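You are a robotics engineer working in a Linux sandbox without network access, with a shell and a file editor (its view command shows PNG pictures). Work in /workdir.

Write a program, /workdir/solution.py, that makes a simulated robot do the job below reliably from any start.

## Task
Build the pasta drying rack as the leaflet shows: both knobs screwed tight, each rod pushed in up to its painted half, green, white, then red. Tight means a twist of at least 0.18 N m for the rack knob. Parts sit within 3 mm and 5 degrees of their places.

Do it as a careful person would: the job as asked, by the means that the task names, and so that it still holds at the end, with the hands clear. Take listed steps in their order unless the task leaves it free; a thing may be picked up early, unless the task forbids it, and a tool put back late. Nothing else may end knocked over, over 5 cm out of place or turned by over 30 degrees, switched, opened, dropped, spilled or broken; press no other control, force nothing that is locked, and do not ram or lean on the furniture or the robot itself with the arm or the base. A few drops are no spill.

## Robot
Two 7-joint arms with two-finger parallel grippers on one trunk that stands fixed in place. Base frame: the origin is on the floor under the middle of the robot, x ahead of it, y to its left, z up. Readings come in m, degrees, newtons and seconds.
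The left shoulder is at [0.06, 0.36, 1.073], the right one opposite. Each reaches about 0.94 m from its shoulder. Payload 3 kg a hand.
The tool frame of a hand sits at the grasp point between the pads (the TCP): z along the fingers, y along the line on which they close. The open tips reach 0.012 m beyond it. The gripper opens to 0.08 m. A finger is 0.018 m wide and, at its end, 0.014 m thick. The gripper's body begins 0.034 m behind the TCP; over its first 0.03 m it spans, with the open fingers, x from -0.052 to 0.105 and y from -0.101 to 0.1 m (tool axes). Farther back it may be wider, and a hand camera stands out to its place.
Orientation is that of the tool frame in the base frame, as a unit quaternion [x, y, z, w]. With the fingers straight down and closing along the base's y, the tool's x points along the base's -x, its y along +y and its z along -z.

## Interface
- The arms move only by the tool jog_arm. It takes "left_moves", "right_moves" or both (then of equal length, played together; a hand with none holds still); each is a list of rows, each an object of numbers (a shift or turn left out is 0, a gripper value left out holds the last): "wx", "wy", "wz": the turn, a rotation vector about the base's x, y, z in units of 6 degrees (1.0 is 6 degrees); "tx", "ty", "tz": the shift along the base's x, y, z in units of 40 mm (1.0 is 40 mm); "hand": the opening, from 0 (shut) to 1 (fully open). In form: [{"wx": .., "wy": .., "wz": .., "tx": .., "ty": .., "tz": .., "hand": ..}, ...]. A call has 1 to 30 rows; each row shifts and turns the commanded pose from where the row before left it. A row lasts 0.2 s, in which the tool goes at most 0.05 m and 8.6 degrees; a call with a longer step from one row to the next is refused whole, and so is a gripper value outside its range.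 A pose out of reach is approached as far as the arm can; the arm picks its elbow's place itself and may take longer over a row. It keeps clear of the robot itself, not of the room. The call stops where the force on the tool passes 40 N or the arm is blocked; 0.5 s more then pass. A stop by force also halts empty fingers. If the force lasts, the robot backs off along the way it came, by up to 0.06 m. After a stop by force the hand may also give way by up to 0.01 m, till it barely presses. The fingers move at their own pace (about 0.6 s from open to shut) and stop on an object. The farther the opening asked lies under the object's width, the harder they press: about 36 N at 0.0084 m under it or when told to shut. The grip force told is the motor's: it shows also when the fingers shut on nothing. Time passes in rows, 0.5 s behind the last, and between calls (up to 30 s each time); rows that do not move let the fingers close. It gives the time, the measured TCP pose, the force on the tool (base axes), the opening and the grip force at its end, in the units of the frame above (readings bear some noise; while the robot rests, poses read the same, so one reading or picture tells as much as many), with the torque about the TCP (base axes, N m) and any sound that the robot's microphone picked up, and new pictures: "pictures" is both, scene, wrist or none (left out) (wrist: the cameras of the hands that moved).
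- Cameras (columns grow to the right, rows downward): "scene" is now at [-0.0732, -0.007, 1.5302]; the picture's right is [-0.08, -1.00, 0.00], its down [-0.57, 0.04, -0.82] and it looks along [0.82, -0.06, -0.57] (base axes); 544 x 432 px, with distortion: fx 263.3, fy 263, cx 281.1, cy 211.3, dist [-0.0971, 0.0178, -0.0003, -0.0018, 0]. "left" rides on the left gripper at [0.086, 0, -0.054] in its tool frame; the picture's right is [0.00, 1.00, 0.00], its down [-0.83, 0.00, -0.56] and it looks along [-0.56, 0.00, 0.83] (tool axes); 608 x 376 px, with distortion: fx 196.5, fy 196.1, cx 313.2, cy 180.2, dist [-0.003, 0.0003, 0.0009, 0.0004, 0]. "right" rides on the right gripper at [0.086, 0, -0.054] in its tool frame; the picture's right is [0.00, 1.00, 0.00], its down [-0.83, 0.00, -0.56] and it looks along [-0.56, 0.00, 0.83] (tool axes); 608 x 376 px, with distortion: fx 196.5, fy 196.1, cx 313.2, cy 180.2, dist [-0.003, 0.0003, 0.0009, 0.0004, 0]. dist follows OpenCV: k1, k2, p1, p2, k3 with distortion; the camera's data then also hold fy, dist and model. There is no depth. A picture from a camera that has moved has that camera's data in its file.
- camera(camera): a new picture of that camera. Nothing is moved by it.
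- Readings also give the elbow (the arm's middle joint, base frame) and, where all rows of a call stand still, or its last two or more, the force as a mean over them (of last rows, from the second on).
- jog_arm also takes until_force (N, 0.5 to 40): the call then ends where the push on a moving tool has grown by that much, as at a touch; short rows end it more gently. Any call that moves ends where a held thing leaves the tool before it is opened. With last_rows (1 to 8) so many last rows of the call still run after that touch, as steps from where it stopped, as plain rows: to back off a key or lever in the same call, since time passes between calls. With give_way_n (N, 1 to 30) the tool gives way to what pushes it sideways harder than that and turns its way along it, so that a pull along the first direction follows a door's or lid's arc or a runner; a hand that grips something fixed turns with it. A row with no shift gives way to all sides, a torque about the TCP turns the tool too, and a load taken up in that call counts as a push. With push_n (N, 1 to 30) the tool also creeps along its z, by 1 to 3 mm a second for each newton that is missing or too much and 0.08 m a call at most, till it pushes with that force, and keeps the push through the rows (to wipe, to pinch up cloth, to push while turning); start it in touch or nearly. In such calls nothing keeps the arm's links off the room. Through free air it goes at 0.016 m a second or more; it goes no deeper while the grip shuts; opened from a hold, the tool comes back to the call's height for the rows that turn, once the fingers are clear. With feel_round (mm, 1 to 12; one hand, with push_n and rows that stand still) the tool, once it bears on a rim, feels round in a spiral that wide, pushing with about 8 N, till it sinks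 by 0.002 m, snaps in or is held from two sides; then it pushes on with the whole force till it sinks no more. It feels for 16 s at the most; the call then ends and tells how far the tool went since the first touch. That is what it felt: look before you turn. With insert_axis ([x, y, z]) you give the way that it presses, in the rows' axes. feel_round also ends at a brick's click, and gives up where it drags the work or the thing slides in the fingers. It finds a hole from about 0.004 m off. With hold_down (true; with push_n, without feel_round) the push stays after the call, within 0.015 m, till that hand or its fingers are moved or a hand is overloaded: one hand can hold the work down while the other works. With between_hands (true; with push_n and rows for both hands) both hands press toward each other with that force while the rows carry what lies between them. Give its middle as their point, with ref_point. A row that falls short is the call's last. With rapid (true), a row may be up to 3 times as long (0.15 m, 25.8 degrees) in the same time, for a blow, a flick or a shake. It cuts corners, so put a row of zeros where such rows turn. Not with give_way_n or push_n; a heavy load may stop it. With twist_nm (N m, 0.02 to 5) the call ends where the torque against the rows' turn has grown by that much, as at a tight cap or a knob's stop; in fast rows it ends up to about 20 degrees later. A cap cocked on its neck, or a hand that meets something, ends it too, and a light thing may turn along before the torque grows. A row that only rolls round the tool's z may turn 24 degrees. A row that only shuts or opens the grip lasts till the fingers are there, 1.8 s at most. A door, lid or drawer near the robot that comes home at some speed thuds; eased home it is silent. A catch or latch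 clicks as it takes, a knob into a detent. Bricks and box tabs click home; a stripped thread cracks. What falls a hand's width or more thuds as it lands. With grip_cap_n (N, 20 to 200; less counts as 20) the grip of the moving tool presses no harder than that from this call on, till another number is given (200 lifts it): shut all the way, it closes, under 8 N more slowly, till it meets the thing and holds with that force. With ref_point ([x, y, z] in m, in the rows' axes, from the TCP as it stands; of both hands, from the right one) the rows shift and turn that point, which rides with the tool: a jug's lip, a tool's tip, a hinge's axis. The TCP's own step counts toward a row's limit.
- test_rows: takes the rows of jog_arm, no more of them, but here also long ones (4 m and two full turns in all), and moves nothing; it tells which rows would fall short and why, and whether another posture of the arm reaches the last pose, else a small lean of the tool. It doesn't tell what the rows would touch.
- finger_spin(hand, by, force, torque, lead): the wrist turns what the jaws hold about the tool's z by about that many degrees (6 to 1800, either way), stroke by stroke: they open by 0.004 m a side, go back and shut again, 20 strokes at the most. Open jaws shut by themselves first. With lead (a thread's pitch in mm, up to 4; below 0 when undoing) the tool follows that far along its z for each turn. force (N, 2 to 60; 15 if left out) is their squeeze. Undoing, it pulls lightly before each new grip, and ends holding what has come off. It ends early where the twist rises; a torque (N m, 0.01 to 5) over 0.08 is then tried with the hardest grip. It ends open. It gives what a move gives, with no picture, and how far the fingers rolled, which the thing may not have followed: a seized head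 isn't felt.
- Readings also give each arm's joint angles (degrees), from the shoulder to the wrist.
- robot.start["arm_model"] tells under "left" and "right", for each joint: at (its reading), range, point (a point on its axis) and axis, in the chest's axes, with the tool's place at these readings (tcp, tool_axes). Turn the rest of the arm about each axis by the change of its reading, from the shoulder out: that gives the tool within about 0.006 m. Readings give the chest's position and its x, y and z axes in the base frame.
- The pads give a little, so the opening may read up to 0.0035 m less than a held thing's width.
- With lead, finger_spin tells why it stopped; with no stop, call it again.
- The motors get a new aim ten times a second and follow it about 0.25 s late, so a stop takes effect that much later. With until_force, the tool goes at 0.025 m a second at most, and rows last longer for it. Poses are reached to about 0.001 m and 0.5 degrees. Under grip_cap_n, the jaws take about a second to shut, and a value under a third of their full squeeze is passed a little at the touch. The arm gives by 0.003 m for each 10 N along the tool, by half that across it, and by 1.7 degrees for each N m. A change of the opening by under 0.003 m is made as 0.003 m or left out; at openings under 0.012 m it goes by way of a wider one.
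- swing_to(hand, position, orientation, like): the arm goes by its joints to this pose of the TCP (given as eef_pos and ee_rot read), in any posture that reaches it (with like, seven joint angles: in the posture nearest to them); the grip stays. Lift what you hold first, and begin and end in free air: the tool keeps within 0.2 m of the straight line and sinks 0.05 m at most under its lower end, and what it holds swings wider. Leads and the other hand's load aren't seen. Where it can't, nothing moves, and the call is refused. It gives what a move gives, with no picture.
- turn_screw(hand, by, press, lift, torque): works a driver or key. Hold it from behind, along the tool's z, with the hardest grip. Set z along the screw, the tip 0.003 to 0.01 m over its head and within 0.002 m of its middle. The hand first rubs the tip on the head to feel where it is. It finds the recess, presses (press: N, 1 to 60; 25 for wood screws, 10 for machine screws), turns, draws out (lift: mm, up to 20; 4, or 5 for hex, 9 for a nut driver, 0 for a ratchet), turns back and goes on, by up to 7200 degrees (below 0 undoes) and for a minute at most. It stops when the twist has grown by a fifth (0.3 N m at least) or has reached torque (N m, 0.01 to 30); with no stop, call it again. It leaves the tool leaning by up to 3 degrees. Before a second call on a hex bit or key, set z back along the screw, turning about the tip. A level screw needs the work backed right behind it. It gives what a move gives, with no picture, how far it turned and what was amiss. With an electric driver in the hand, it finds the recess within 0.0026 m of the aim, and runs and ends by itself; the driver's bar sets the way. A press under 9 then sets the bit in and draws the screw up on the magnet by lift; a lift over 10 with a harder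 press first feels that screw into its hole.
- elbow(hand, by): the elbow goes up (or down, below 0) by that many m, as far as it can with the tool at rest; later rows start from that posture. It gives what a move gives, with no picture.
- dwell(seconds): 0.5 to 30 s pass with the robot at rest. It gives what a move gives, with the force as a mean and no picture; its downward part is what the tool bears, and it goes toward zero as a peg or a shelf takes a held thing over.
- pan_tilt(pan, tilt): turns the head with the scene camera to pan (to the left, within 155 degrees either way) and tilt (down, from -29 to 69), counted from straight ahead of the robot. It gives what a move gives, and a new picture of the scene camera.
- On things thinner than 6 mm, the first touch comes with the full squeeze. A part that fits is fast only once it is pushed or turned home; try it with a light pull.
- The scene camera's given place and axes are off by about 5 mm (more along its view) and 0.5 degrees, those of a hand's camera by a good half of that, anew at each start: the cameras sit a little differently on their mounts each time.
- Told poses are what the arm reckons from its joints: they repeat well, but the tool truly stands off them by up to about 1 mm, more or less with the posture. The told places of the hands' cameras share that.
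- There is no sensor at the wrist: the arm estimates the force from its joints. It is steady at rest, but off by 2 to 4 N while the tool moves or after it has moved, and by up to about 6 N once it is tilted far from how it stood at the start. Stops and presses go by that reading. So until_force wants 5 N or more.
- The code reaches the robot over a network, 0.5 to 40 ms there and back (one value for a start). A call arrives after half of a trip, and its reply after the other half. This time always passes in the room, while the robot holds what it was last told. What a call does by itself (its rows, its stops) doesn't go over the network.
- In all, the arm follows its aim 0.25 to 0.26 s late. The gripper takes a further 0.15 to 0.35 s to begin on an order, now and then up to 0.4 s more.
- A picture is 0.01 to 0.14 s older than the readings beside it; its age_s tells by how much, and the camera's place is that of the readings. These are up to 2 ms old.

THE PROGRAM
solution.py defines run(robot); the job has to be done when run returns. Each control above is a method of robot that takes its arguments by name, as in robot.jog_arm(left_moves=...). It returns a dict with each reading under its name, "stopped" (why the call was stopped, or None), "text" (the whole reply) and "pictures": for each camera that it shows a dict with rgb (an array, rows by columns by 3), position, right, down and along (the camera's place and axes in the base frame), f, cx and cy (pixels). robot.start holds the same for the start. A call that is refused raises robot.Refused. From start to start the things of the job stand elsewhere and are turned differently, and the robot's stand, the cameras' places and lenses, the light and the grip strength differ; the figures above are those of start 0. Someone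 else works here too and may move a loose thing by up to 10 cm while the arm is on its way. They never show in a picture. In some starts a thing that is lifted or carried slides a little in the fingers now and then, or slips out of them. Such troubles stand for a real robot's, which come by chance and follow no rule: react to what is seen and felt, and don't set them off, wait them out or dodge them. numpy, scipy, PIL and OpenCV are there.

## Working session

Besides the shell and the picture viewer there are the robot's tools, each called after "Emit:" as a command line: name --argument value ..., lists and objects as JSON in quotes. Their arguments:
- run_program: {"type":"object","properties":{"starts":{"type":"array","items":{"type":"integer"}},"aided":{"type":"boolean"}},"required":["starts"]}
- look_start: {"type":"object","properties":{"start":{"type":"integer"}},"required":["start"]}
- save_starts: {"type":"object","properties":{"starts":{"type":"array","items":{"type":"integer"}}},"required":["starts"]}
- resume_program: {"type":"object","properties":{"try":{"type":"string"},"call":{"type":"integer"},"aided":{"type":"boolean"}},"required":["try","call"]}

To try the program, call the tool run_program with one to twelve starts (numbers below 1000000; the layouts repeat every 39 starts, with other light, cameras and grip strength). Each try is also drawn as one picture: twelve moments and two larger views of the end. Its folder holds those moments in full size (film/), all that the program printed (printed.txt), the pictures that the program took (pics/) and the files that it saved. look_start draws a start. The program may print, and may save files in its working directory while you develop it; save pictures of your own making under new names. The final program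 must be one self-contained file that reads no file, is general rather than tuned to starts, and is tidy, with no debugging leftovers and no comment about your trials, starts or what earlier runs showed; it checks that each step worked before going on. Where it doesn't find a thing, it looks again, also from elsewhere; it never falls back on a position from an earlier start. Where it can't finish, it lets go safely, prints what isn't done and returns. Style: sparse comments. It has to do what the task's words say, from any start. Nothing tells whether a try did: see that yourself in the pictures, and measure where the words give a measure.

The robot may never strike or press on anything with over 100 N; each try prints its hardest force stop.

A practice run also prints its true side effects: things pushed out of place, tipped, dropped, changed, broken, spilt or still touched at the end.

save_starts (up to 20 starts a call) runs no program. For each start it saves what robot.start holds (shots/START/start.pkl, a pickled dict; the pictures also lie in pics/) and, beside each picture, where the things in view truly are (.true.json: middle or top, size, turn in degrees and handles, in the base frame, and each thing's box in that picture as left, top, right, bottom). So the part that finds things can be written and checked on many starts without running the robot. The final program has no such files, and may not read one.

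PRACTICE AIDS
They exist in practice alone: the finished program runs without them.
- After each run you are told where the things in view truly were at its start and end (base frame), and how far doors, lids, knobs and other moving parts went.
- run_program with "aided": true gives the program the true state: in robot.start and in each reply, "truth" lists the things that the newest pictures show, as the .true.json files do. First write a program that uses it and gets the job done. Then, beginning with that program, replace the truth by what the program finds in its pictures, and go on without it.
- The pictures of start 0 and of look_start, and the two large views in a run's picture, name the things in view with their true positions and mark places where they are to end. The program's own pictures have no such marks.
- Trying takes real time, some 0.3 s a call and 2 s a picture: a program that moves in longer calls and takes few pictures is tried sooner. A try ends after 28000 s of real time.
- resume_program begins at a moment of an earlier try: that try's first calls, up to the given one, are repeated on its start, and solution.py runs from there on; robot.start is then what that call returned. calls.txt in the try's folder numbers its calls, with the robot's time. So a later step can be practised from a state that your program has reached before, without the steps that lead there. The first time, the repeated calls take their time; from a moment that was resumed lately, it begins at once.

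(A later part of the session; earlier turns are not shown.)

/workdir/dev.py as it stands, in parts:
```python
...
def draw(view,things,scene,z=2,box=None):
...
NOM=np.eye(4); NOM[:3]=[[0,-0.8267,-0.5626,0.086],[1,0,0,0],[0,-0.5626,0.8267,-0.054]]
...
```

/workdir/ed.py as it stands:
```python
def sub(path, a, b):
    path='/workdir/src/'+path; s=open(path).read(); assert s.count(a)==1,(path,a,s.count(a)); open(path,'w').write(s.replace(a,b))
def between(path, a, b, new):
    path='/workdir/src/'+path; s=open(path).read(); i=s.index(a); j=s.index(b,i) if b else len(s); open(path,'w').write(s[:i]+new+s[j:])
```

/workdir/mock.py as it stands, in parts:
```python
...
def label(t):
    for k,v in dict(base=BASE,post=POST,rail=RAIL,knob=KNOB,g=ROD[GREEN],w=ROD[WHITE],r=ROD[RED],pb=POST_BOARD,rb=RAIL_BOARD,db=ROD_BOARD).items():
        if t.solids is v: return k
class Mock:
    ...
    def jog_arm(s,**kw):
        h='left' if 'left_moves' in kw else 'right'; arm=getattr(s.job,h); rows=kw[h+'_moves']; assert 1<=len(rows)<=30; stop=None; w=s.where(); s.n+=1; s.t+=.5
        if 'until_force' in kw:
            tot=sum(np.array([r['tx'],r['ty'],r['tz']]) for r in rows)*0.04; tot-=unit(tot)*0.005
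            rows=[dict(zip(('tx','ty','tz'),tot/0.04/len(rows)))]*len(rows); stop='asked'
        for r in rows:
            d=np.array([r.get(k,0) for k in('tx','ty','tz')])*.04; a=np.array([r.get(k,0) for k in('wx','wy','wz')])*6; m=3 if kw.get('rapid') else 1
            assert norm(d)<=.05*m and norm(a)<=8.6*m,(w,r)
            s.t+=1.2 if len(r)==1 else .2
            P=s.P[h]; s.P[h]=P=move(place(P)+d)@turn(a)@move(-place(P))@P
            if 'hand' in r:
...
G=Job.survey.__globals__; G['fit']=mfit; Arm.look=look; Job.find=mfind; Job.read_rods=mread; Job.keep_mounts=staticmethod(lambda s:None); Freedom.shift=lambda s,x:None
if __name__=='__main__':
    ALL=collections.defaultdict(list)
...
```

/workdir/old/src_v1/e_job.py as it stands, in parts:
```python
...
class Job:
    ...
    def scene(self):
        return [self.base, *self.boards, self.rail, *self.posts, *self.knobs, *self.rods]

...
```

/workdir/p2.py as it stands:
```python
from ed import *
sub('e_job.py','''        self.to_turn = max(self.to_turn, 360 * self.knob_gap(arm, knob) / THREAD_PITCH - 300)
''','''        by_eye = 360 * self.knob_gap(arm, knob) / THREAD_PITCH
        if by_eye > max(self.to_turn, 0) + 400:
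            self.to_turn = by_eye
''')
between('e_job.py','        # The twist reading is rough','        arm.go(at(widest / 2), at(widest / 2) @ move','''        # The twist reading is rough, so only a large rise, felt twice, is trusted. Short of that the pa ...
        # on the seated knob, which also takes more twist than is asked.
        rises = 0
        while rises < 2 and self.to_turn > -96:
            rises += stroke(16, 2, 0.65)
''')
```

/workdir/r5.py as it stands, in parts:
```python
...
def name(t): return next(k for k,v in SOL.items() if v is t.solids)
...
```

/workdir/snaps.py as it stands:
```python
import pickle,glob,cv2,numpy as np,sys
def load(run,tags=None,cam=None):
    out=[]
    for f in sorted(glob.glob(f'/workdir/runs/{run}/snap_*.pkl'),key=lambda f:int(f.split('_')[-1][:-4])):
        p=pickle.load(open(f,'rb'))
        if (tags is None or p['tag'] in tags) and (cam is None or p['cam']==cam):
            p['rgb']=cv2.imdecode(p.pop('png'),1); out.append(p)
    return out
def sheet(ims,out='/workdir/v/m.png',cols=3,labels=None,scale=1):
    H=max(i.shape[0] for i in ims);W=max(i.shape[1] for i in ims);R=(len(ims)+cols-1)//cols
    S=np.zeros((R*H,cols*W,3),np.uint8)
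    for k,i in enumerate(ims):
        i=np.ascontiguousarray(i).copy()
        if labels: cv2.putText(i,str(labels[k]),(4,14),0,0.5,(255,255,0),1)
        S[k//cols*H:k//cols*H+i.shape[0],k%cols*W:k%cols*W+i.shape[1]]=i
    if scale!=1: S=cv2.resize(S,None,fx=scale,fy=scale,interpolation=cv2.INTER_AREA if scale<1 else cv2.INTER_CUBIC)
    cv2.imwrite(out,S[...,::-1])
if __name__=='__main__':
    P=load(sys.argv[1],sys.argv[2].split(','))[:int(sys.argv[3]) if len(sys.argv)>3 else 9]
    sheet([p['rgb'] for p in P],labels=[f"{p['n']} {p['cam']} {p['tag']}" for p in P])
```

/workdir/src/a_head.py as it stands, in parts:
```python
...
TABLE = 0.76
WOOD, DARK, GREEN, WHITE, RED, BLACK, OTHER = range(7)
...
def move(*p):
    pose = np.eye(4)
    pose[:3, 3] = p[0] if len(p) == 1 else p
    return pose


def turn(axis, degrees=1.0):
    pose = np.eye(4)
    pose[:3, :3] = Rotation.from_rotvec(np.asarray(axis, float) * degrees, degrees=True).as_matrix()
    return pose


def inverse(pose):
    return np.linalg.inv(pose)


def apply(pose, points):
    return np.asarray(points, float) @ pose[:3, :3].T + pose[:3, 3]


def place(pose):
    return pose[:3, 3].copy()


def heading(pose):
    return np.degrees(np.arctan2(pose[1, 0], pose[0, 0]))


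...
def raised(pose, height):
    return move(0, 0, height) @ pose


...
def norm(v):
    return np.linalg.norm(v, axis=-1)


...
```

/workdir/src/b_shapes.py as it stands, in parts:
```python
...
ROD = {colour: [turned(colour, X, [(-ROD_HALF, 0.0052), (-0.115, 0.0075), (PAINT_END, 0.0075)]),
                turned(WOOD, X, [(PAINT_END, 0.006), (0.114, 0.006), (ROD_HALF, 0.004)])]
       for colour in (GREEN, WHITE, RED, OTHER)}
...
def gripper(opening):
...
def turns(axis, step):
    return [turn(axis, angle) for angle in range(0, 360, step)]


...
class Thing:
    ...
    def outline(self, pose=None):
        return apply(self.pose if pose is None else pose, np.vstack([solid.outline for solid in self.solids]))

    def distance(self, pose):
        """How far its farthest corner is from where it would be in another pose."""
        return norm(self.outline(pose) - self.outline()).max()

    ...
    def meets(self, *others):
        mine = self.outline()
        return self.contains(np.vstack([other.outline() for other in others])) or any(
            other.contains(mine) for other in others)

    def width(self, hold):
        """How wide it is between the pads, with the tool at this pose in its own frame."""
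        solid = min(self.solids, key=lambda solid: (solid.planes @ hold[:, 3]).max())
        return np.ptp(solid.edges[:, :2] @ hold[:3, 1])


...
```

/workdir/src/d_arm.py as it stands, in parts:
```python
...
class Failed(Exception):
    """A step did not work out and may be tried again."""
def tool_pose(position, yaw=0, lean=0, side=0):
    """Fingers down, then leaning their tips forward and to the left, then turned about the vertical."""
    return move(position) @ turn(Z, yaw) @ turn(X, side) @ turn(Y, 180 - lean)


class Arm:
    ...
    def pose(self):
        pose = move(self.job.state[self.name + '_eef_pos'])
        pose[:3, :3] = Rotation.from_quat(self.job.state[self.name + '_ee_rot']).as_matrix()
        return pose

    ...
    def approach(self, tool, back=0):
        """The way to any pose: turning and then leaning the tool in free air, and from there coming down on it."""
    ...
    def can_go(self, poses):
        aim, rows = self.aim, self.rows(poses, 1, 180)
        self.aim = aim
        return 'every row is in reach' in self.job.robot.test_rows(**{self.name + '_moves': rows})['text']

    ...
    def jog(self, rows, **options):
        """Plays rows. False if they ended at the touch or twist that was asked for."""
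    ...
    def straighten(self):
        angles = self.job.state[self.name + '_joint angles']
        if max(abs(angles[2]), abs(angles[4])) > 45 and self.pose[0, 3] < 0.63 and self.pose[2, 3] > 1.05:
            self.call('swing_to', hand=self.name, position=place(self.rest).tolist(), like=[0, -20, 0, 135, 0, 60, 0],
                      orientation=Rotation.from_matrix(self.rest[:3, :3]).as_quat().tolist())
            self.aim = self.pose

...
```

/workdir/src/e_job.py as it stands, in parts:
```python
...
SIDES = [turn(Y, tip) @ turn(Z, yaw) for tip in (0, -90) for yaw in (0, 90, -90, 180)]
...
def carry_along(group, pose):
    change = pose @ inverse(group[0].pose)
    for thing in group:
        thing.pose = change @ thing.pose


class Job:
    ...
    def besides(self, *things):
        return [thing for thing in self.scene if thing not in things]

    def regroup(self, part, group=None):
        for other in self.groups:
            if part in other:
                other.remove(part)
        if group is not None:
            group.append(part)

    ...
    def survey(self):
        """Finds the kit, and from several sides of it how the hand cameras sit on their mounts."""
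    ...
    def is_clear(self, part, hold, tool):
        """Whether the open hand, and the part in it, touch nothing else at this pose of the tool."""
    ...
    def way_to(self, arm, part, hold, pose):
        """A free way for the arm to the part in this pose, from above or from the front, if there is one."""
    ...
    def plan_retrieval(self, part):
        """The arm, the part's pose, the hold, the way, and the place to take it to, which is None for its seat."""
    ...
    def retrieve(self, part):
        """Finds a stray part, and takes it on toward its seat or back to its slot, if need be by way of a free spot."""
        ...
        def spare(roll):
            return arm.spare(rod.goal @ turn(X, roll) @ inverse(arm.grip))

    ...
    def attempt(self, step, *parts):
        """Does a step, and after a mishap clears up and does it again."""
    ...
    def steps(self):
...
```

View /tmp/a.png

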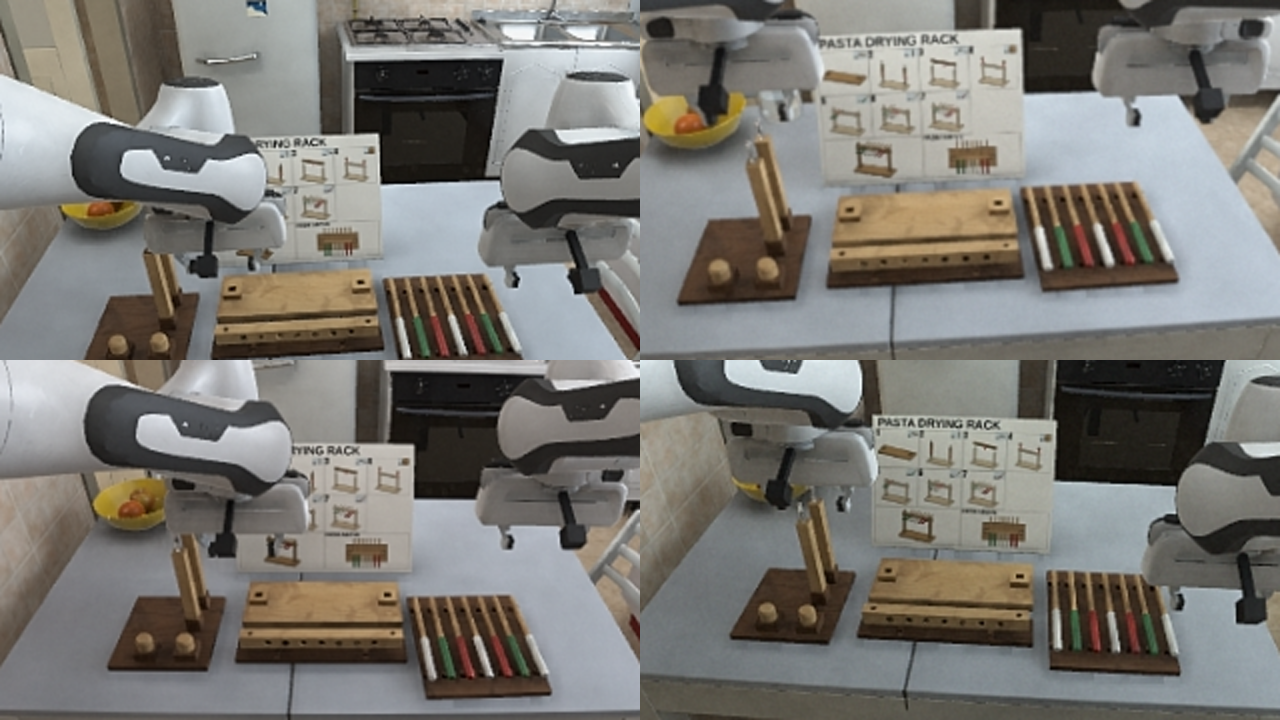

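```bash
cd /workdir
cat > phys.py <<'E'
# own physics model of the kit (dev only)
import mujoco, numpy as np
from scipy.spatial.transform import Rotation
def q(P): x=Rotation.from_matrix(P[:3,:3]).as_quat(); return [x[3],x[0],x[1],x[2]]
def f(v): return ' '.join('%.5f'%x for x in v)
def box(h,c,e=''): return f'<geom type="box" size="{f(h)}" pos="{f(c)}" {e}/>'
def cyl(r,a,b,e=''): return f'<geom type="cylinder" size="{r}" fromto="{f(a)} {f(b)}" {e}/>'
def cup(x,y,lo,hi,out,inn):
    w=(out-inn)/2; m=(out+inn)/2; h=(hi-lo)/2; z=(hi+lo)/2
    return ''.join(box((w,out,h),(x+s*m,y,z))+box((inn,w,h),(x,y+s*m,z)) for s in(-1,1))
GE=dict(
 base=box((.07,.17,.011),(0,0,.011))+''.join(box((.02,.02,.008),(0,y,.03)) for y in(-.14,.14)),
 pb=box((.11,.1,.007),(0,0,.007))+cup(.004,-.055,.014,.047,.015,.009)+cup(.076,-.055,.014,.047,.015,.009)+''.join(box((.022,.022,.01),(-.075,y,.024)) for y in(.025,-.055)),
 rb=box((.035,.17,.007),(0,0,.007))+''.join(box((.025,.004,.004),(0,y,.018)) for y in(-.09,.09)),
 db=box((.145,.121,.007),(0,0,.007))+''.join(box((.005,.012,.004+(x>0)*.00075),(x,.036*k,.018+(x>0)*.00075))+''.join(box((.005,.002,.007),(x,.036*k+s*.0105,.021)) for s in(-1,1)) for k in range(-3,4) for x in(-.095,.095)),
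 post=box((.012,.012,.08),(0,0,.111))+box((.0075,.0075,.0155),(0,0,.0155))+cyl(.004,(0,0,.191),(0,0,.229),'density="5000"'),
 rail=box((.013,.1587,.015),(0,0,0)),
 knob=cyl(.016,(0,0,0),(0,0,.022))+cyl(.0125,(0,0,.022),(0,0,.0265)),
 rod=cyl(.0075,(-.118,0,0),(-.013,0,0))+cyl(.006,(-.013,0,0),(.118,0,0)))
def world(things,free,base0,roll=0.0002,mu=0.6,extra='',tail=''):
    """things: list of (label,pose); free: indices of movable ones"""
    bx,by=base0
    s=f'''<mujoco><option timestep="0.001" cone="elliptic" impratio="5" integrator="implicitfast"/><default><geom density="650" friction="{mu} 0.003 {roll}" condim="6" solref="0.004 1"/></default><worldbody>
    <geom type="plane" size="3 3 .1"/>{box((.42,.65,.02),(bx+.12,by-.01,.74))}{box((.003,.23,.16),(bx+.19,by,.915),'euler="0 15 0"')}'''
    for i,(k,P) in enumerate(things):
        g=GE['rod' if k in 'gwr' else k]
        s+=f'<body name="b{i}" pos="{f(P[:3,3])}" quat="{f(q(P))}">'+('<freejoint/>' if i in free else '')+g+'</body>'
    m=mujoco.MjModel.from_xml_string(s+extra+'</worldbody>'+tail+'</mujoco>'); return m,mujoco.MjData(m)
def pose_of(m,d,i):
    b=d.body(f'b{i}'); P=np.eye(4); P[:3,:3]=b.xmat.reshape(3,3); P[:3,3]=b.xpos; return P
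def drop(things,index,free,base0,v,w,**k):
    m,d=world(things,set(free)|{index},base0,**k)
    a=m.body(f'b{index}').dofadr[0]; d.qvel[a:a+3]=v; d.qvel[a+3:a+6]=w
    for n in range(40):
        mujoco.mj_step(m,d,100)
        if n>5 and np.abs(d.qvel[a:a+3]).max()<1e-3 and np.abs(d.qvel[a+3:a+6]).max()<.05: break
    return [pose_of(m,d,i) for i in range(len(things))]
E
cat > p1.py <<'E'
# drop library: parts let go at random moments of their carry
from mock import *
import phys
from multiprocessing import Pool
def one(i):
    rng=np.random.default_rng(i); m=Mock(i); j=Job(m); m.job=j
    for k in ('left','right'): m.st[k+'_joint angles']=[0]*7
    rec=collections.defaultdict(list); jog=m.jog_arm
    def jog_arm(**kw):
        h='left' if 'left_moves' in kw else 'right'; arm=getattr(j,h)
        if arm.held:
            P=m.P[h]
            for r in kw[h+'_moves']:
                d=np.array([r.get(k,0) for k in('tx','ty','tz')])*.04; a=np.array([r.get(k,0) for k in('wx','wy','wz')])*6
                P=move(place(P)+d)@turn(a)@move(-place(P))@P; p=P@arm.grip; part=arm.held
                t=Thing(part.solids,p)
                if norm(d)>0.009 and not t.meets(*j.besides(part)) and norm(place(p)-place(part.goal))>0.03:
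                    rec[j.scene.index(part)].append((p,d/0.2,[(label(t),t.pose) for t in j.scene],[j.scene.index(t) for t in j.rack],[[j.scene.index(t) for t in g] for g in j.groups]))
        return jog(**kw)
    m.jog_arm=jog_arm
    j.survey(); b0=place(j.base.pose)[:2]; spots=j.free_spots
    for name,*st in list(j.steps())[1:-7]: j.attempt(*st)
    out=[]
    for idx,R in rec.items():
        k=label(j.scene[idx])
        for n in range(1 if k in 'gwr' else 2):
            p,v,things,rack,groups=R[rng.integers(len(R))]; things=list(things); things[idx]=(k,p)
            free=[a for a in range(len(things)) if a not in rack and things[a][0] in('rail','knob','g','w','r') and norm(place(things[a][1])-place(p))<0.4]
            end=phys.drop(things,idx,free,b0,v*rng.random()+rng.normal(size=3)*.02,rng.normal(size=3)*.4,mu=rng.uniform(.4,.8),roll=10**rng.uniform(-4,-3.3))
            out.append(dict(start=i,index=idx,k=k,at=p,before=[t[1] for t in things],poses=end,labels=[t[0] for t in things],groups=groups,spots=spots,slots=[getattr(t,'slot',None) for t in j.scene],seats=[getattr(t,'seat',None) for t in j.scene],b0=b0))
    return out
if __name__=='__main__':
    with Pool(2) as P: D=sum(P.map(one,range(39),1),[])
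    pickle.dump(D,open('drops.pkl','wb')); print(collections.Counter(d['k'] for d in D))
E
export OMP_NUM_THREADS=1; time python3 p1.py 2>&1 | grep -v Trouble | tail
```

```text
Counter()
real	3m0.486s
user	5m40.290s
sys	0m7.363s
```

```bash
cd /workdir && export OMP_NUM_THREADS=1; time python3 -c "
from p1 import *
one(0)" 2>&1 | sort | uniq -c
```

```text
     30 Trouble: the left hand met something
     42 Trouble: the right hand met something
real	0m9.694s
user	0m8.765s
sys	0m0.689s
```

```bash
cd /workdir && sed -i "s/if 'until_force' in kw:/if kw.get('until_force',12)<12:/" mock.py && export OMP_NUM_THREADS=1; time python3 -c "
from p1 import *
print(len(one(0)))" 2>&1 | sort | uniq -c
```

```text
      1 17
real	0m7.752s
user	0m7.635s
sys	0m0.090s
```

```bash
cd /workdir && export OMP_NUM_THREADS=1; time python3 p1.py 2>&1 | sort | uniq -c | tail -5
cat > p2.py <<'E'
# planner on the drop library: p2.py kinds [first last]
from mock import *
from multiprocessing import Pool
Mock.test_rows=lambda s,**k:{'text':'every row is in reach'}
def build(d):
    m=Mock(d['start']); j=Job(m); m.job=j
    for t,k,P,slot,seat in zip(j.scene,d['labels'],d['poses'],d['slots'],d['seats']):
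        t.pose=P.copy()
        if k in 'gwr': t.solids=ROD[dict(g=GREEN,w=WHITE,r=RED)[k]]
        if slot is not None: t.slot,t.seat=slot,seat
    for g,ids in zip(j.groups,d['groups']): g[:]=[j.scene[a] for a in ids]
    j.free_spots=d['spots']; part=j.scene[d['index']]; j.regroup(part)
    for a in j.arms: a.aim=a.rest
    return j,part
def describe(j,part):
    c=apply(part.pose,part.solids[0].centre); ax=part.pose[:3,dict(rail=1,post=2,knob=2).get(label(part),0)]
    return 'at%s z%.0f ax(%.0f,%.0f)'%((c[:2]-place(j.base.pose)[:2]).round(2),(part.outline()[:,2].min()-TABLE)*1000,np.degrees(np.arctan2(ax[1],ax[0])),np.degrees(np.arcsin(ax[2])))
def one(n):
    d=D[n]; j,part=build(d); out=f"{n} s{d['start']} {d['k']} {describe(j,part)}:"; r='loop'
    if part.pose[2,3]<0.7: return 'floor',out
    if part.distance(part.home)<0.009 or d['k'] in 'gwr' and norm(apply(part.pose,[-.1*X,.1*X])-apply(part.home,[-.1*X,.1*X])).max()<.009: return 'home',out
    for k in range(3):
        t0=time.time()
        try: arm,pose,hold,way,target=j.plan_retrieval(part)
        except Failed: out+=' NO %.0fs'%(time.time()-t0); r='no'; break
        end=part.goal if target is None else target
        dest='seat' if target is None else 'home' if np.allclose(target,part.home) else 'spot'
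        tl=lambda T:'%.0f'%(np.degrees(np.arccos(np.clip(-T[2,2],-1,1))))
        out+=f' {arm.name[0]} {tl(pose@hold)}->{dest} {tl(end@hold)} {time.time()-t0:.0f}s;'
        if dest!='spot': r='ok%d'%k; break
        part.pose=target
    return r,out
D=pickle.load(open('drops.pkl','rb'))
def kind(d): return 'rod' if d['k'] in 'gwr' else d['k']
if __name__=='__main__':
    N=[n for n,d in enumerate(D) if kind(d) in sys.argv[1].split(',')]
    if len(sys.argv)>2: N=N[::int(sys.argv[2])]
    with Pool(2) as P: R=P.map(one,N,1)
    for k in sys.argv[1].split(','): print(k,collections.Counter(r for n,(r,_) in zip(N,R) if kind(D[n])==k))
    pickle.dump({n:r for n,r in zip(N,R)},open('p2_last.pkl','wb'))
E
```

```text
      1 Counter({'post': 156, 'knob': 156, 'w': 117, 'rail': 78, 'g': 78, 'r': 78})
real	2m47.521s
user	5m8.285s
sys	0m0.330s
```

```bash
cd /workdir && export OMP_NUM_THREADS=1; time python3 p2.py post,rail,knob,rod 2; cp p2_last.pkl p2_v6d.pkl
```

```text
Still running in the background as job /tmp/bash_jobs.1000/567c110251ce (pid 7727).
```

```bash
cd /workdir && cat /tmp/bash_jobs.1000/567c110251ce/std*; python3 -c "
import pickle
R=pickle.load(open('p2_v6d.pkl','rb'))
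for k in ('post','rail','knob'):
    for n,(r,o) in R.items():
        if r in('no','loop') and ' '+k+' ' in o: print(o[:100])
"
```

```text
real	15m37.879s
user	30m55.759s
sys	0m0.370s
post Counter({'ok0': 50, 'ok1': 11, 'home': 9, 'no': 8})
rail Counter({'home': 20, 'ok0': 14, 'no': 5})
knob Counter({'ok0': 34, 'home': 21, 'ok1': 15, 'no': 4, 'loop': 3, 'floor': 1})
rod Counter({'ok0': 99, 'home': 34, 'no': 2, 'floor': 1, 'ok1': 1})
0 s0 post at[ 0.04 -0.14] z32 ax(4,-4): NO 111s
102 s6 post at[-0.08 -0.14] z-0 ax(-87,14): NO 0s
188 s11 post at[-0.08  0.1 ] z0 ax(-90,-0): NO 0s
238 s14 post at[-0.09  0.1 ] z0 ax(-89,-0): NO 0s
376 s22 post at[-0.05  0.29] z15 ax(131,-14): NO 0s
394 s23 post at[-0.    0.01] z22 ax(-91,-0): NO 24s
544 s32 post at[ 0.06 -0.02] z22 ax(46,-0): NO 132s
598 s35 post at[-0.03  0.  ] z22 ax(-104,-0): NO 27s
276 s16 rail at[-0.17 -0.  ] z-0 ax(90,-0): NO 0s
328 s19 rail at[-0.09  0.  ] z-0 ax(90,0): NO 0s
412 s24 rail at[-0.09  0.  ] z1 ax(90,-0): NO 0s
566 s33 rail at[-0.09  0.01] z1 ax(90,-0): NO 0s
634 s37 rail at[-0.09 -0.  ] z1 ax(90,-0): NO 0s
128 s7 knob at[0.01 0.09] z22 ax(77,-0): NO 46s
194 s11 knob at[-0.12  0.25] z14 ax(100,-90): NO 0s
230 s13 knob at[-0.01  0.19] z0 ax(-154,-0): NO 0s
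280 s16 knob at[-0.14  0.16] z14 ax(-87,-90): l 30->spot 30 3s; l 30->spot 30 3s; l 30->spot 30 3s;
416 s24 knob at[-0.17  0.19] z0 ax(-96,-90): l 30->spot 30 1s; l 30->spot 30 2s; l 30->spot 30 2s;
466 s27 knob at[-0.1  -0.11] z14 ax(134,-90): l 30->spot 30 2s; l 30->spot 30 3s; l 30->spot 30 3s;
468 s27 knob at[-0.1  0.2] z0 ax(-46,-90): NO 0s
```

```bash
cd /workdir && export OMP_NUM_THREADS=1; cat > /tmp/prof.py <<'E'
import sys; sys.path.insert(0,'/workdir')
from p2 import *
import cProfile,pstats
pr=cProfile.Profile(); pr.enable()
for n in (128,394,280): print(one(n))
pr.disable(); pstats.Stats(pr).sort_stats('cumtime').print_stats(14)
E
python3 /tmp/prof.py | cut -c1-130 | grep -v '^$' | head -30
```

```text
('no', '128 s7 knob at[0.01 0.09] z22 ax(77,-0): NO 61s')
('no', '394 s23 post at[-0.    0.01] z22 ax(-91,-0): NO 35s')
('loop', '280 s16 knob at[-0.14  0.16] z14 ax(-87,-90): l 30->spot 30 4s; l 30->spot 30 4s; l 30->spot 30 4s;')
         55741706 function calls (55263417 primitive calls) in 109.047 seconds
   Ordered by: cumulative time
   List reduced from 259 to 14 due to restriction <14>
   ncalls  tottime  percall  cumtime  percall filename:lineno(function)
        3    0.001    0.000  109.047   36.349 /workdir/p2.py:18(one)
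        5    0.108    0.022  109.031   21.806 solution:1059(plan_retrieval)
    10338    0.112    0.000  104.129    0.010 solution:1045(way_to)
    25487    0.341    0.000   98.151    0.004 solution:1036(is_clear)
     7351    0.012    0.000   96.495    0.013 {built-in method builtins.all}
    29610    0.063    0.000   96.488    0.003 solution:1051(<genexpr>)
    33452    0.310    0.000   95.208    0.003 solution:195(meets)
   511707    0.617    0.000   85.501    0.000 solution:190(contains)
543598/65343    0.495    0.000   82.831    0.001 {built-in method builtins.any}
  1630431   20.816    0.000   71.782    0.000 solution:192(<genexpr>)
  1292819    1.025    0.000   47.956    0.000 solution:71(norm)
   510146    0.260    0.000   42.259    0.000 solution:197(<genexpr>)
  3801219   40.711    0.000   40.711    0.000 {method 'reduce' of 'numpy.ufunc' objects}
```

```bash
cd /workdir && python3 - <<'E'
from ed import *
between('b_shapes.py','class Thing:','    def width(','''class Thing:
    def __init__(self, solids, pose):
        self.solids, self.pose = solids, pose
        self.points = np.vstack([solid.outline for solid in solids])
        self.box = np.array(list(itertools.product(*zip(self.points.min(0), self.points.max(0)))))

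    def outline(self, pose=None):
        return apply(self.pose if pose is None else pose, self.points)

    def distance(self, pose):
        """How far its farthest corner is from where it would be in another pose."""
        return norm(self.outline(pose) - self.outline()).max()

    def contains(self, points):
        local = apply(inverse(self.pose), points)
        local = local[((local > self.box[0]) & (local < self.box[-1])).all(1)]
        return len(local) > 0 and any(
            (local @ s.planes[:, :3].T < -s.planes[:, 3]).all(1).any() for s in self.solids)

    def meets(self, *others):
        mine = self.outline()
        low, high = mine.min(0), mine.max(0)
        for other in others:
            box = apply(other.pose, other.box)
            if (box.min(0) < high).all() and (box.max(0) > low).all():
                if other.contains(mine) or self.contains(other.outline()):
                    return True
        return False

''')
E
export OMP_NUM_THREADS=1; python3 /tmp/prof.py | cut -c1-130 | grep -v '^$' | head -22
```

```text
('no', '128 s7 knob at[0.01 0.09] z22 ax(77,-0): NO 13s')
('no', '394 s23 post at[-0.    0.01] z22 ax(-91,-0): NO 6s')
('loop', '280 s16 knob at[-0.14  0.16] z14 ax(-87,-90): l 30->spot 30 3s; l 30->spot 30 2s; l 30->spot 30 2s;')
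         21718975 function calls (21718941 primitive calls) in 27.252 seconds
   Ordered by: cumulative time
   List reduced from 258 to 14 due to restriction <14>
   ncalls  tottime  percall  cumtime  percall filename:lineno(function)
        3    0.000    0.000   27.252    9.084 /workdir/p2.py:18(one)
        5    0.107    0.021   27.228    5.446 solution:1067(plan_retrieval)
    10338    0.114    0.000   24.668    0.002 solution:1053(way_to)
     7351    0.008    0.000   17.016    0.002 {built-in method builtins.all}
    29610    0.041    0.000   17.014    0.001 solution:1059(<genexpr>)
    25487    0.196    0.000   16.428    0.001 solution:1044(is_clear)
    33452    0.960    0.000   11.438    0.000 solution:198(meets)
  2455686    7.524    0.000    7.524    0.000 {method 'reduce' of 'numpy.ufunc' objects}
    30185    0.449    0.000    5.839    0.000 solution:571(approach)
    41189    0.645    0.000    4.219    0.000 solution:192(contains)
    51151    0.255    0.000    3.222    0.000 solution:180(__init__)
   726900    2.912    0.000    3.045    0.000 solution:35(apply)
   597233    0.232    0.000    3.024    0.000 {method 'min' of 'numpy.ndarray' objects}
```

```bash
cd /workdir && export OMP_NUM_THREADS=1; cat > /tmp/t.py <<'E'
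import sys; sys.path.insert(0,'/workdir')
from p2 import *
for n in (280,416):
    j,part=build(D[n]); print(place(j.base.pose),[place(s) for s in j.free_spots])
    for k in range(2):
        arm,pose,hold,way,target=j.plan_retrieval(part); print(arm.name,place(hold),hold[:3,2],'->',place(target),target[:3,2]); part.pose=target
    for spot in j.free_spots:
      for li,lie in enumerate(part.kind.lies):
        P=spot@lie; ok=collections.defaultdict(set)
        for si,side in enumerate(SIDES):
          for lean in range(-60,61,10):
            for back in (0,.003,.006):
              hold=move(part.kind.grips[0])@side@tool_pose((0,0,0),0,lean)@move(-back*Z)
              for tw in (part.kind.twins[::6]):
                T=P@tw@hold
                if abs(T[2,1])<.2 and T[2,2]<-.45 and j.way_to(j.left,part,hold,P@tw):
                    ok[round(np.degrees(np.arccos(-hold[2,2])))].add('u' if T[2,0]>0 else 'd')
        print(place(spot),round(heading(spot)),li,{k:''.join(sorted(v)) for k,v in sorted(ok.items())})
    break
E
python3 /tmp/t.py
```

```text
[0.85 0.18 0.76] [array([0.69, 0.71, 0.76]), array([0.69, 0.71, 0.76]), array([0.64, 0.18, 0.76]), array([0.64, 0.18, 0.76])]
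left [-0.    0.    0.01] [0.5  0.   0.87] -> [0.69 0.71 0.79] [-0.  0. -1.]
left [-0.    0.    0.01] [0.5  0.   0.87] -> [0.69 0.71 0.79] [-0.  0. -1.]
[0.69 0.71 0.76] 170 0 {0: 'd', 10: 'du', 20: 'du', 30: 'u', 40: 'u', 50: 'u'}
[0.69 0.71 0.76] 170 1 {40: 'u', 50: 'u', 60: 'u', 70: 'du', 80: 'du', 90: 'du', 100: 'du', 110: 'du'}
[0.69 0.71 0.76] 170 2 {130: 'u', 140: 'u', 150: 'u'}
[0.69 0.71 0.76] 90 0 {0: 'd', 10: 'du', 20: 'du', 30: 'u', 40: 'u', 50: 'u'}
[0.69 0.71 0.76] 90 1 {60: 'u', 70: 'du', 80: 'du', 90: 'du', 100: 'du', 110: 'du', 120: 'u', 130: 'u', 140: 'u'}
[0.69 0.71 0.76] 90 2 {130: 'u', 140: 'u', 150: 'u'}
[0.64 0.18 0.76] 170 0 {0: 'd', 10: 'du', 20: 'du', 30: 'u', 40: 'u', 50: 'u'}
[0.64 0.18 0.76] 170 1 {40: 'u', 50: 'u', 60: 'u', 70: 'du', 80: 'du', 90: 'du', 100: 'du', 110: 'du', 120: 'u'}
[0.64 0.18 0.76] 170 2 {130: 'u', 140: 'u', 150: 'u'}
[0.64 0.18 0.76] 90 0 {0: 'd', 10: 'du', 20: 'du', 30: 'u', 40: 'u', 50: 'u'}
[0.64 0.18 0.76] 90 1 {40: 'u', 50: 'u', 60: 'u', 70: 'du', 80: 'du', 90: 'du', 100: 'du', 110: 'du', 120: 'u', 130: 'u', 140: 'u'}
[0.64 0.18 0.76] 90 2 {130: 'u', 140: 'u', 150: 'u'}
```

```bash
cd /workdir && cp -r src /tmp/src_fast && python3 - <<'E'
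from ed import *
between('b_shapes.py','# For a stray part:','class Thing:','''# For a stray part: the points to take it by, how it may lie, the turns that leave it alike, and how to set it down.
Kind = collections.namedtuple('Kind', 'grips lies twins rests')
UPRIGHT, ON_SIDE = np.eye(4), turn(Y, 90)
POST_KIND = Kind([z * Z for z in (0.14, 0.09, 0.208, 0.178, 0.045, 0.014)],
                 [move(-0.1, 0, 0.0115) @ ON_SIDE, UPRIGHT], turns(Z, 90), [ON_SIDE, UPRIGHT])
RAIL_KIND = Kind([y * Y for y in (0.0175, -0.0525, 0.0875)], [move(0, 0, 0.015), move(0, 0, 0.013) @ ON_SIDE],
                 [a @ b for a in turns(Z, 180) for b in turns(Y, 180)], [UPRIGHT, ON_SIDE, turn(Y, 25), turn(Y, -25)])
KNOB_KIND = Kind([0.014 * Z], [UPRIGHT, move(-0.013, 0, 0.016) @ ON_SIDE, move(0, 0, 0.0265) @ turn(Y, 180)],
                 turns(Z, 15), [turn(Y, tip) for tip in (0, 90, 110, 180)])
ROD_KIND = Kind([x * X for x in (-0.03, 0.015, -0.06, 0.05, -0.085, 0.08, -0.107, 0.107)], [move(0, 0, 0.007)],
                turns(X, 15), [UPRIGHT])


''')
between('e_job.py','    def way_to(','    def retrieve(','''    def way_to(self, arm, part, hold, pose):
        """A free way for the arm to the part in this pose, from above or from the front, if there is one."""
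        tool = pose @ hold
        if tool[2, 2] > 0.05 or arm.spare(tool) < 0.008 or not self.is_clear(part, hold, tool):
            return None
        for back in (0, 0.1, 0.2):
            turning, descent = arm.approach(tool, back)
            way = descent[::-1] + turning[-1:]
            if (arm.spare(*way) > 0.008
                    and all(self.is_clear(part, hold, tool) for leg in zip(way, way[1:]) for tool in between(*leg))
                    and arm.can_go(turning + descent)):
                return turning, descent
        return None

    def resting_places(self, part):
        """Its slot, then the ways to set it down on a free spot, from some of which it tips over by itself."""
        places = [part.home]
        for rest, spot in itertools.product(part.kind.rests, self.free_spots):
            points = part.outline(rest)
            places.append(spot @ move(-np.r_[points.mean(0)[:2], points[:, 2].min()]) @ rest)
        return places

    def plan_retrieval(self, part):
        """The arm, the part's pose, the hold, the way, and the place to take it to, which is None for its seat."""
        def awkward(tool):
            return tool[2, 2] + 0.03 * tool[0, 0]

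        @functools.cache
        def way_of(index):
            return self.way_to(takes[index][0], part, *takes[index][1:3])

        kind = part.kind
        for backs, tilt in (((0, 0.003, 0.006), 0.2), ((0, 0.003, 0.006, 0.01, 0.014, 0.018), 0.5)):
            takes = []
            way_of.cache_clear()
            for (rank, grip), side, lean, back in itertools.product(
                    enumerate(kind.grips), SIDES, range(-60, 61, 10), backs):
                hold = move(grip) @ side @ tool_pose((0, 0, 0), 0, lean) @ move(-back * Z)
                if part.width(hold) > 0.04 or not part.contains(apply(part.pose @ hold, [0.0045 * Z])):
                    continue
                for pose in (part.pose @ twin for twin in kind.twins):
                    tool = pose @ hold
                    arms = [arm for arm in self.arms if arm.spare(tool) > 0.008] if abs(tool[2, 1]) < tilt and tool[2, 2] < -0.45 else []
                    if arms and self.is_clear(part, hold, tool):
                        cost = awkward(tool) + abs(tool[2, 1]) + 20 * back + 0.03 * rank
                        takes += [(arm, hold, pose, cost) for arm in arms]
            for target in [None] * (kind is POST_KIND or kind is RAIL_KIND) + self.resting_places(part):
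                end = raised(part.goal, 0.04) if target is None else target
                for index in np.argsort([cost + 0.35 * awkward(end @ hold) for _, hold, _, cost in takes]):
                    arm, hold, pose, _ = takes[index]
                    if (target is not None or arm is self.left) and self.way_to(arm, part, hold, end) and way_of(index):
                        return arm, pose, hold, way_of(index), target
        raise Failed('a part lies where it cannot be taken')

''')
E
export OMP_NUM_THREADS=1; cat > /tmp/t.py <<'E'
import sys; sys.path.insert(0,'/workdir')
from p2 import *
R=pickle.load(open(sys.argv[1],'rb'))
with Pool(2) as P:
    for r,o in P.map(one,[n for n,(r,o) in R.items() if r in('no','loop')],1): print(r,o)
E
time python3 /tmp/t.py p2_v6d.pkl
```

```text
ok1 0 s0 post at[ 0.04 -0.14] z32 ax(4,-4): r 4->spot 0 1s; l 0->seat 90 1s;
ok0 82 s4 w at[-0.24 -0.19] z-0 ax(-0,-0): r 6->home 0 3s;
no 102 s6 post at[-0.08 -0.14] z-0 ax(-87,14): NO 0s
no 128 s7 knob at[0.01 0.09] z22 ax(77,-0): NO 1s
ok1 188 s11 post at[-0.08  0.1 ] z0 ax(-90,-0): l 0->spot 0 0s; l 0->seat 90 0s;
loop 194 s11 knob at[-0.12  0.25] z14 ax(100,-90): l 30->spot 30 1s; l 50->spot 20 0s; l 10->spot 10 0s;
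no 230 s13 knob at[-0.01  0.19] z0 ax(-154,-0): NO 1s
ok1 238 s14 post at[-0.09  0.1 ] z0 ax(-89,-0): l 0->spot 0 0s; l 0->seat 90 0s;
ok0 268 s15 w at[-0.25 -0.17] z-0 ax(-1,-0): r 7->home 0 3s;
ok0 276 s16 rail at[-0.17 -0.  ] z-0 ax(90,-0): l 0->seat 90 1s;
ok2 280 s16 knob at[-0.14  0.16] z14 ax(-87,-90): l 50->spot 20 0s; l 10->spot 10 0s; l 50->home 40 0s;
no 328 s19 rail at[-0.09  0.  ] z-0 ax(90,0): NO 0s
ok0 376 s22 post at[-0.05  0.29] z15 ax(131,-14): l 29->seat 80 1s;
ok1 394 s23 post at[-0.    0.01] z22 ax(-91,-0): l 10->spot 10 1s; l 0->seat 90 1s;
no 412 s24 rail at[-0.09  0.  ] z1 ax(90,-0): NO 0s
loop 416 s24 knob at[-0.17  0.19] z0 ax(-96,-90): l 30->spot 30 0s; l 50->spot 20 0s; l 10->spot 10 0s;
ok2 466 s27 knob at[-0.1  -0.11] z14 ax(134,-90): l 50->spot 20 0s; l 10->spot 10 0s; l 20->home 70 0s;
ok2 468 s27 knob at[-0.1  0.2] z0 ax(-46,-90): l 30->spot 60 1s; l 0->spot 0 1s; l 50->home 40 0s;
ok1 544 s32 post at[ 0.06 -0.02] z22 ax(46,-0): l 30->spot 30 1s; l 20->seat 70 0s;
no 566 s33 rail at[-0.09  0.01] z1 ax(90,-0): NO 0s
ok1 598 s35 post at[-0.03  0.  ] z22 ax(-104,-0): r 0->spot 0 1s; l 0->seat 90 1s;
no 634 s37 rail at[-0.09 -0.  ] z1 ax(90,-0): NO 0s
real	0m13.895s
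user	0m24.793s
sys	0m0.158s
```

```bash
cd /workdir && export OMP_NUM_THREADS=1; cat > /tmp/t2.py <<'E'
import sys; sys.path.insert(0,'/workdir')
from p2 import *
import dev
G.update({k:v for k,v in {}.items()})
ns={}; exec(compile(src,'s','exec'),ns)
def view(n):
    c=json.load(open(f'runs/028_start218/pics/{n}.json')); c['rgb']=cv2.imread(f'runs/028_start218/pics/{n}.png')[...,::-1]
    P=move(c['position']); P[:3,:3]=np.array([c['right'],c['down'],c['along']]).T
    return ns['View'](c,P,[Thing(gripper(.016),P@inverse(NOM))],[],[])
m=Mock(23); j=Job(m); m.job=j
for k in ('left','right'): m.st[k+'_joint angles']=[0]*7
j.survey(); carry_along(j.rack,move(.849,.133,TABLE)); j.posts[0].pose=j.posts[0].goal; j.regroup(j.posts[0],j.rack)
j.rail.pose=move(.729,.132,.797)@turn(Z,3); p=j.posts[1]; j.regroup(p)
V=[view(n) for n in ('096_left','099_left','106_left','113_left')]
real=ns['fit']; F=ns['Freedom']
print(real(V,[t for t in j.scene if t is not p],[t for t in j.scene if t is not p],[F([v],(3,3,4,.3,.3,.3)) for v in V]+[F([j.rail],(3,3,0,0,0,2))],12))
best=[]
for roll in (0,20,40,60):
  for yaw in (-80,-75,-70):
    p.pose=move(.761,.239,.792)@turn(Z,yaw)@turn(Y,90)@turn(Z,roll)@move(0,0,-.1145)
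    best.append((real(V,[p],j.scene,[F([p],(6,6,6,5,5,8))]),p.pose))
s,p.pose=max(best,key=lambda t:t[0]); print(s,p.pose,apply(p.pose,.1145*Z))
cv2.imwrite('/tmp/a.png',np.hstack([draw(v,[p],j.scene,2,b)[...,::-1] for v,b in zip(V[2:],((200,0,500,250),(200,50,500,300)))]))
for a in j.arms: a.aim=a.rest
arm,pose,hold,way,target=j.plan_retrieval(p); print(arm.name,hold,pose@hold,target)
E
python3 /tmp/t2.py
```

```text
0.8893617021276593
0.9315789473684213 [[ 0.26  0.96  0.11  0.75]
 [-0.04  0.12 -0.99  0.35]
 [-0.97  0.25  0.07  0.78]
 [ 0.    0.    0.    1.  ]] [0.77 0.24 0.79]
left [[ 0.   -0.    1.   -0.01]
 [-0.   -1.    0.   -0.  ]
 [ 1.   -0.   -0.    0.05]
 [ 0.    0.    0.    1.  ]] [[ 0.11 -0.96  0.26  0.76]
 [-0.99 -0.12 -0.04  0.31]
 [ 0.07 -0.25 -0.97  0.8 ]
 [ 0.    0.    0.    1.  ]] [[ 0.   -1.    0.    0.69]
 [ 0.    0.    1.    0.5 ]
 [-1.    0.    0.    0.77]
 [ 0.    0.    0.    1.  ]]
```

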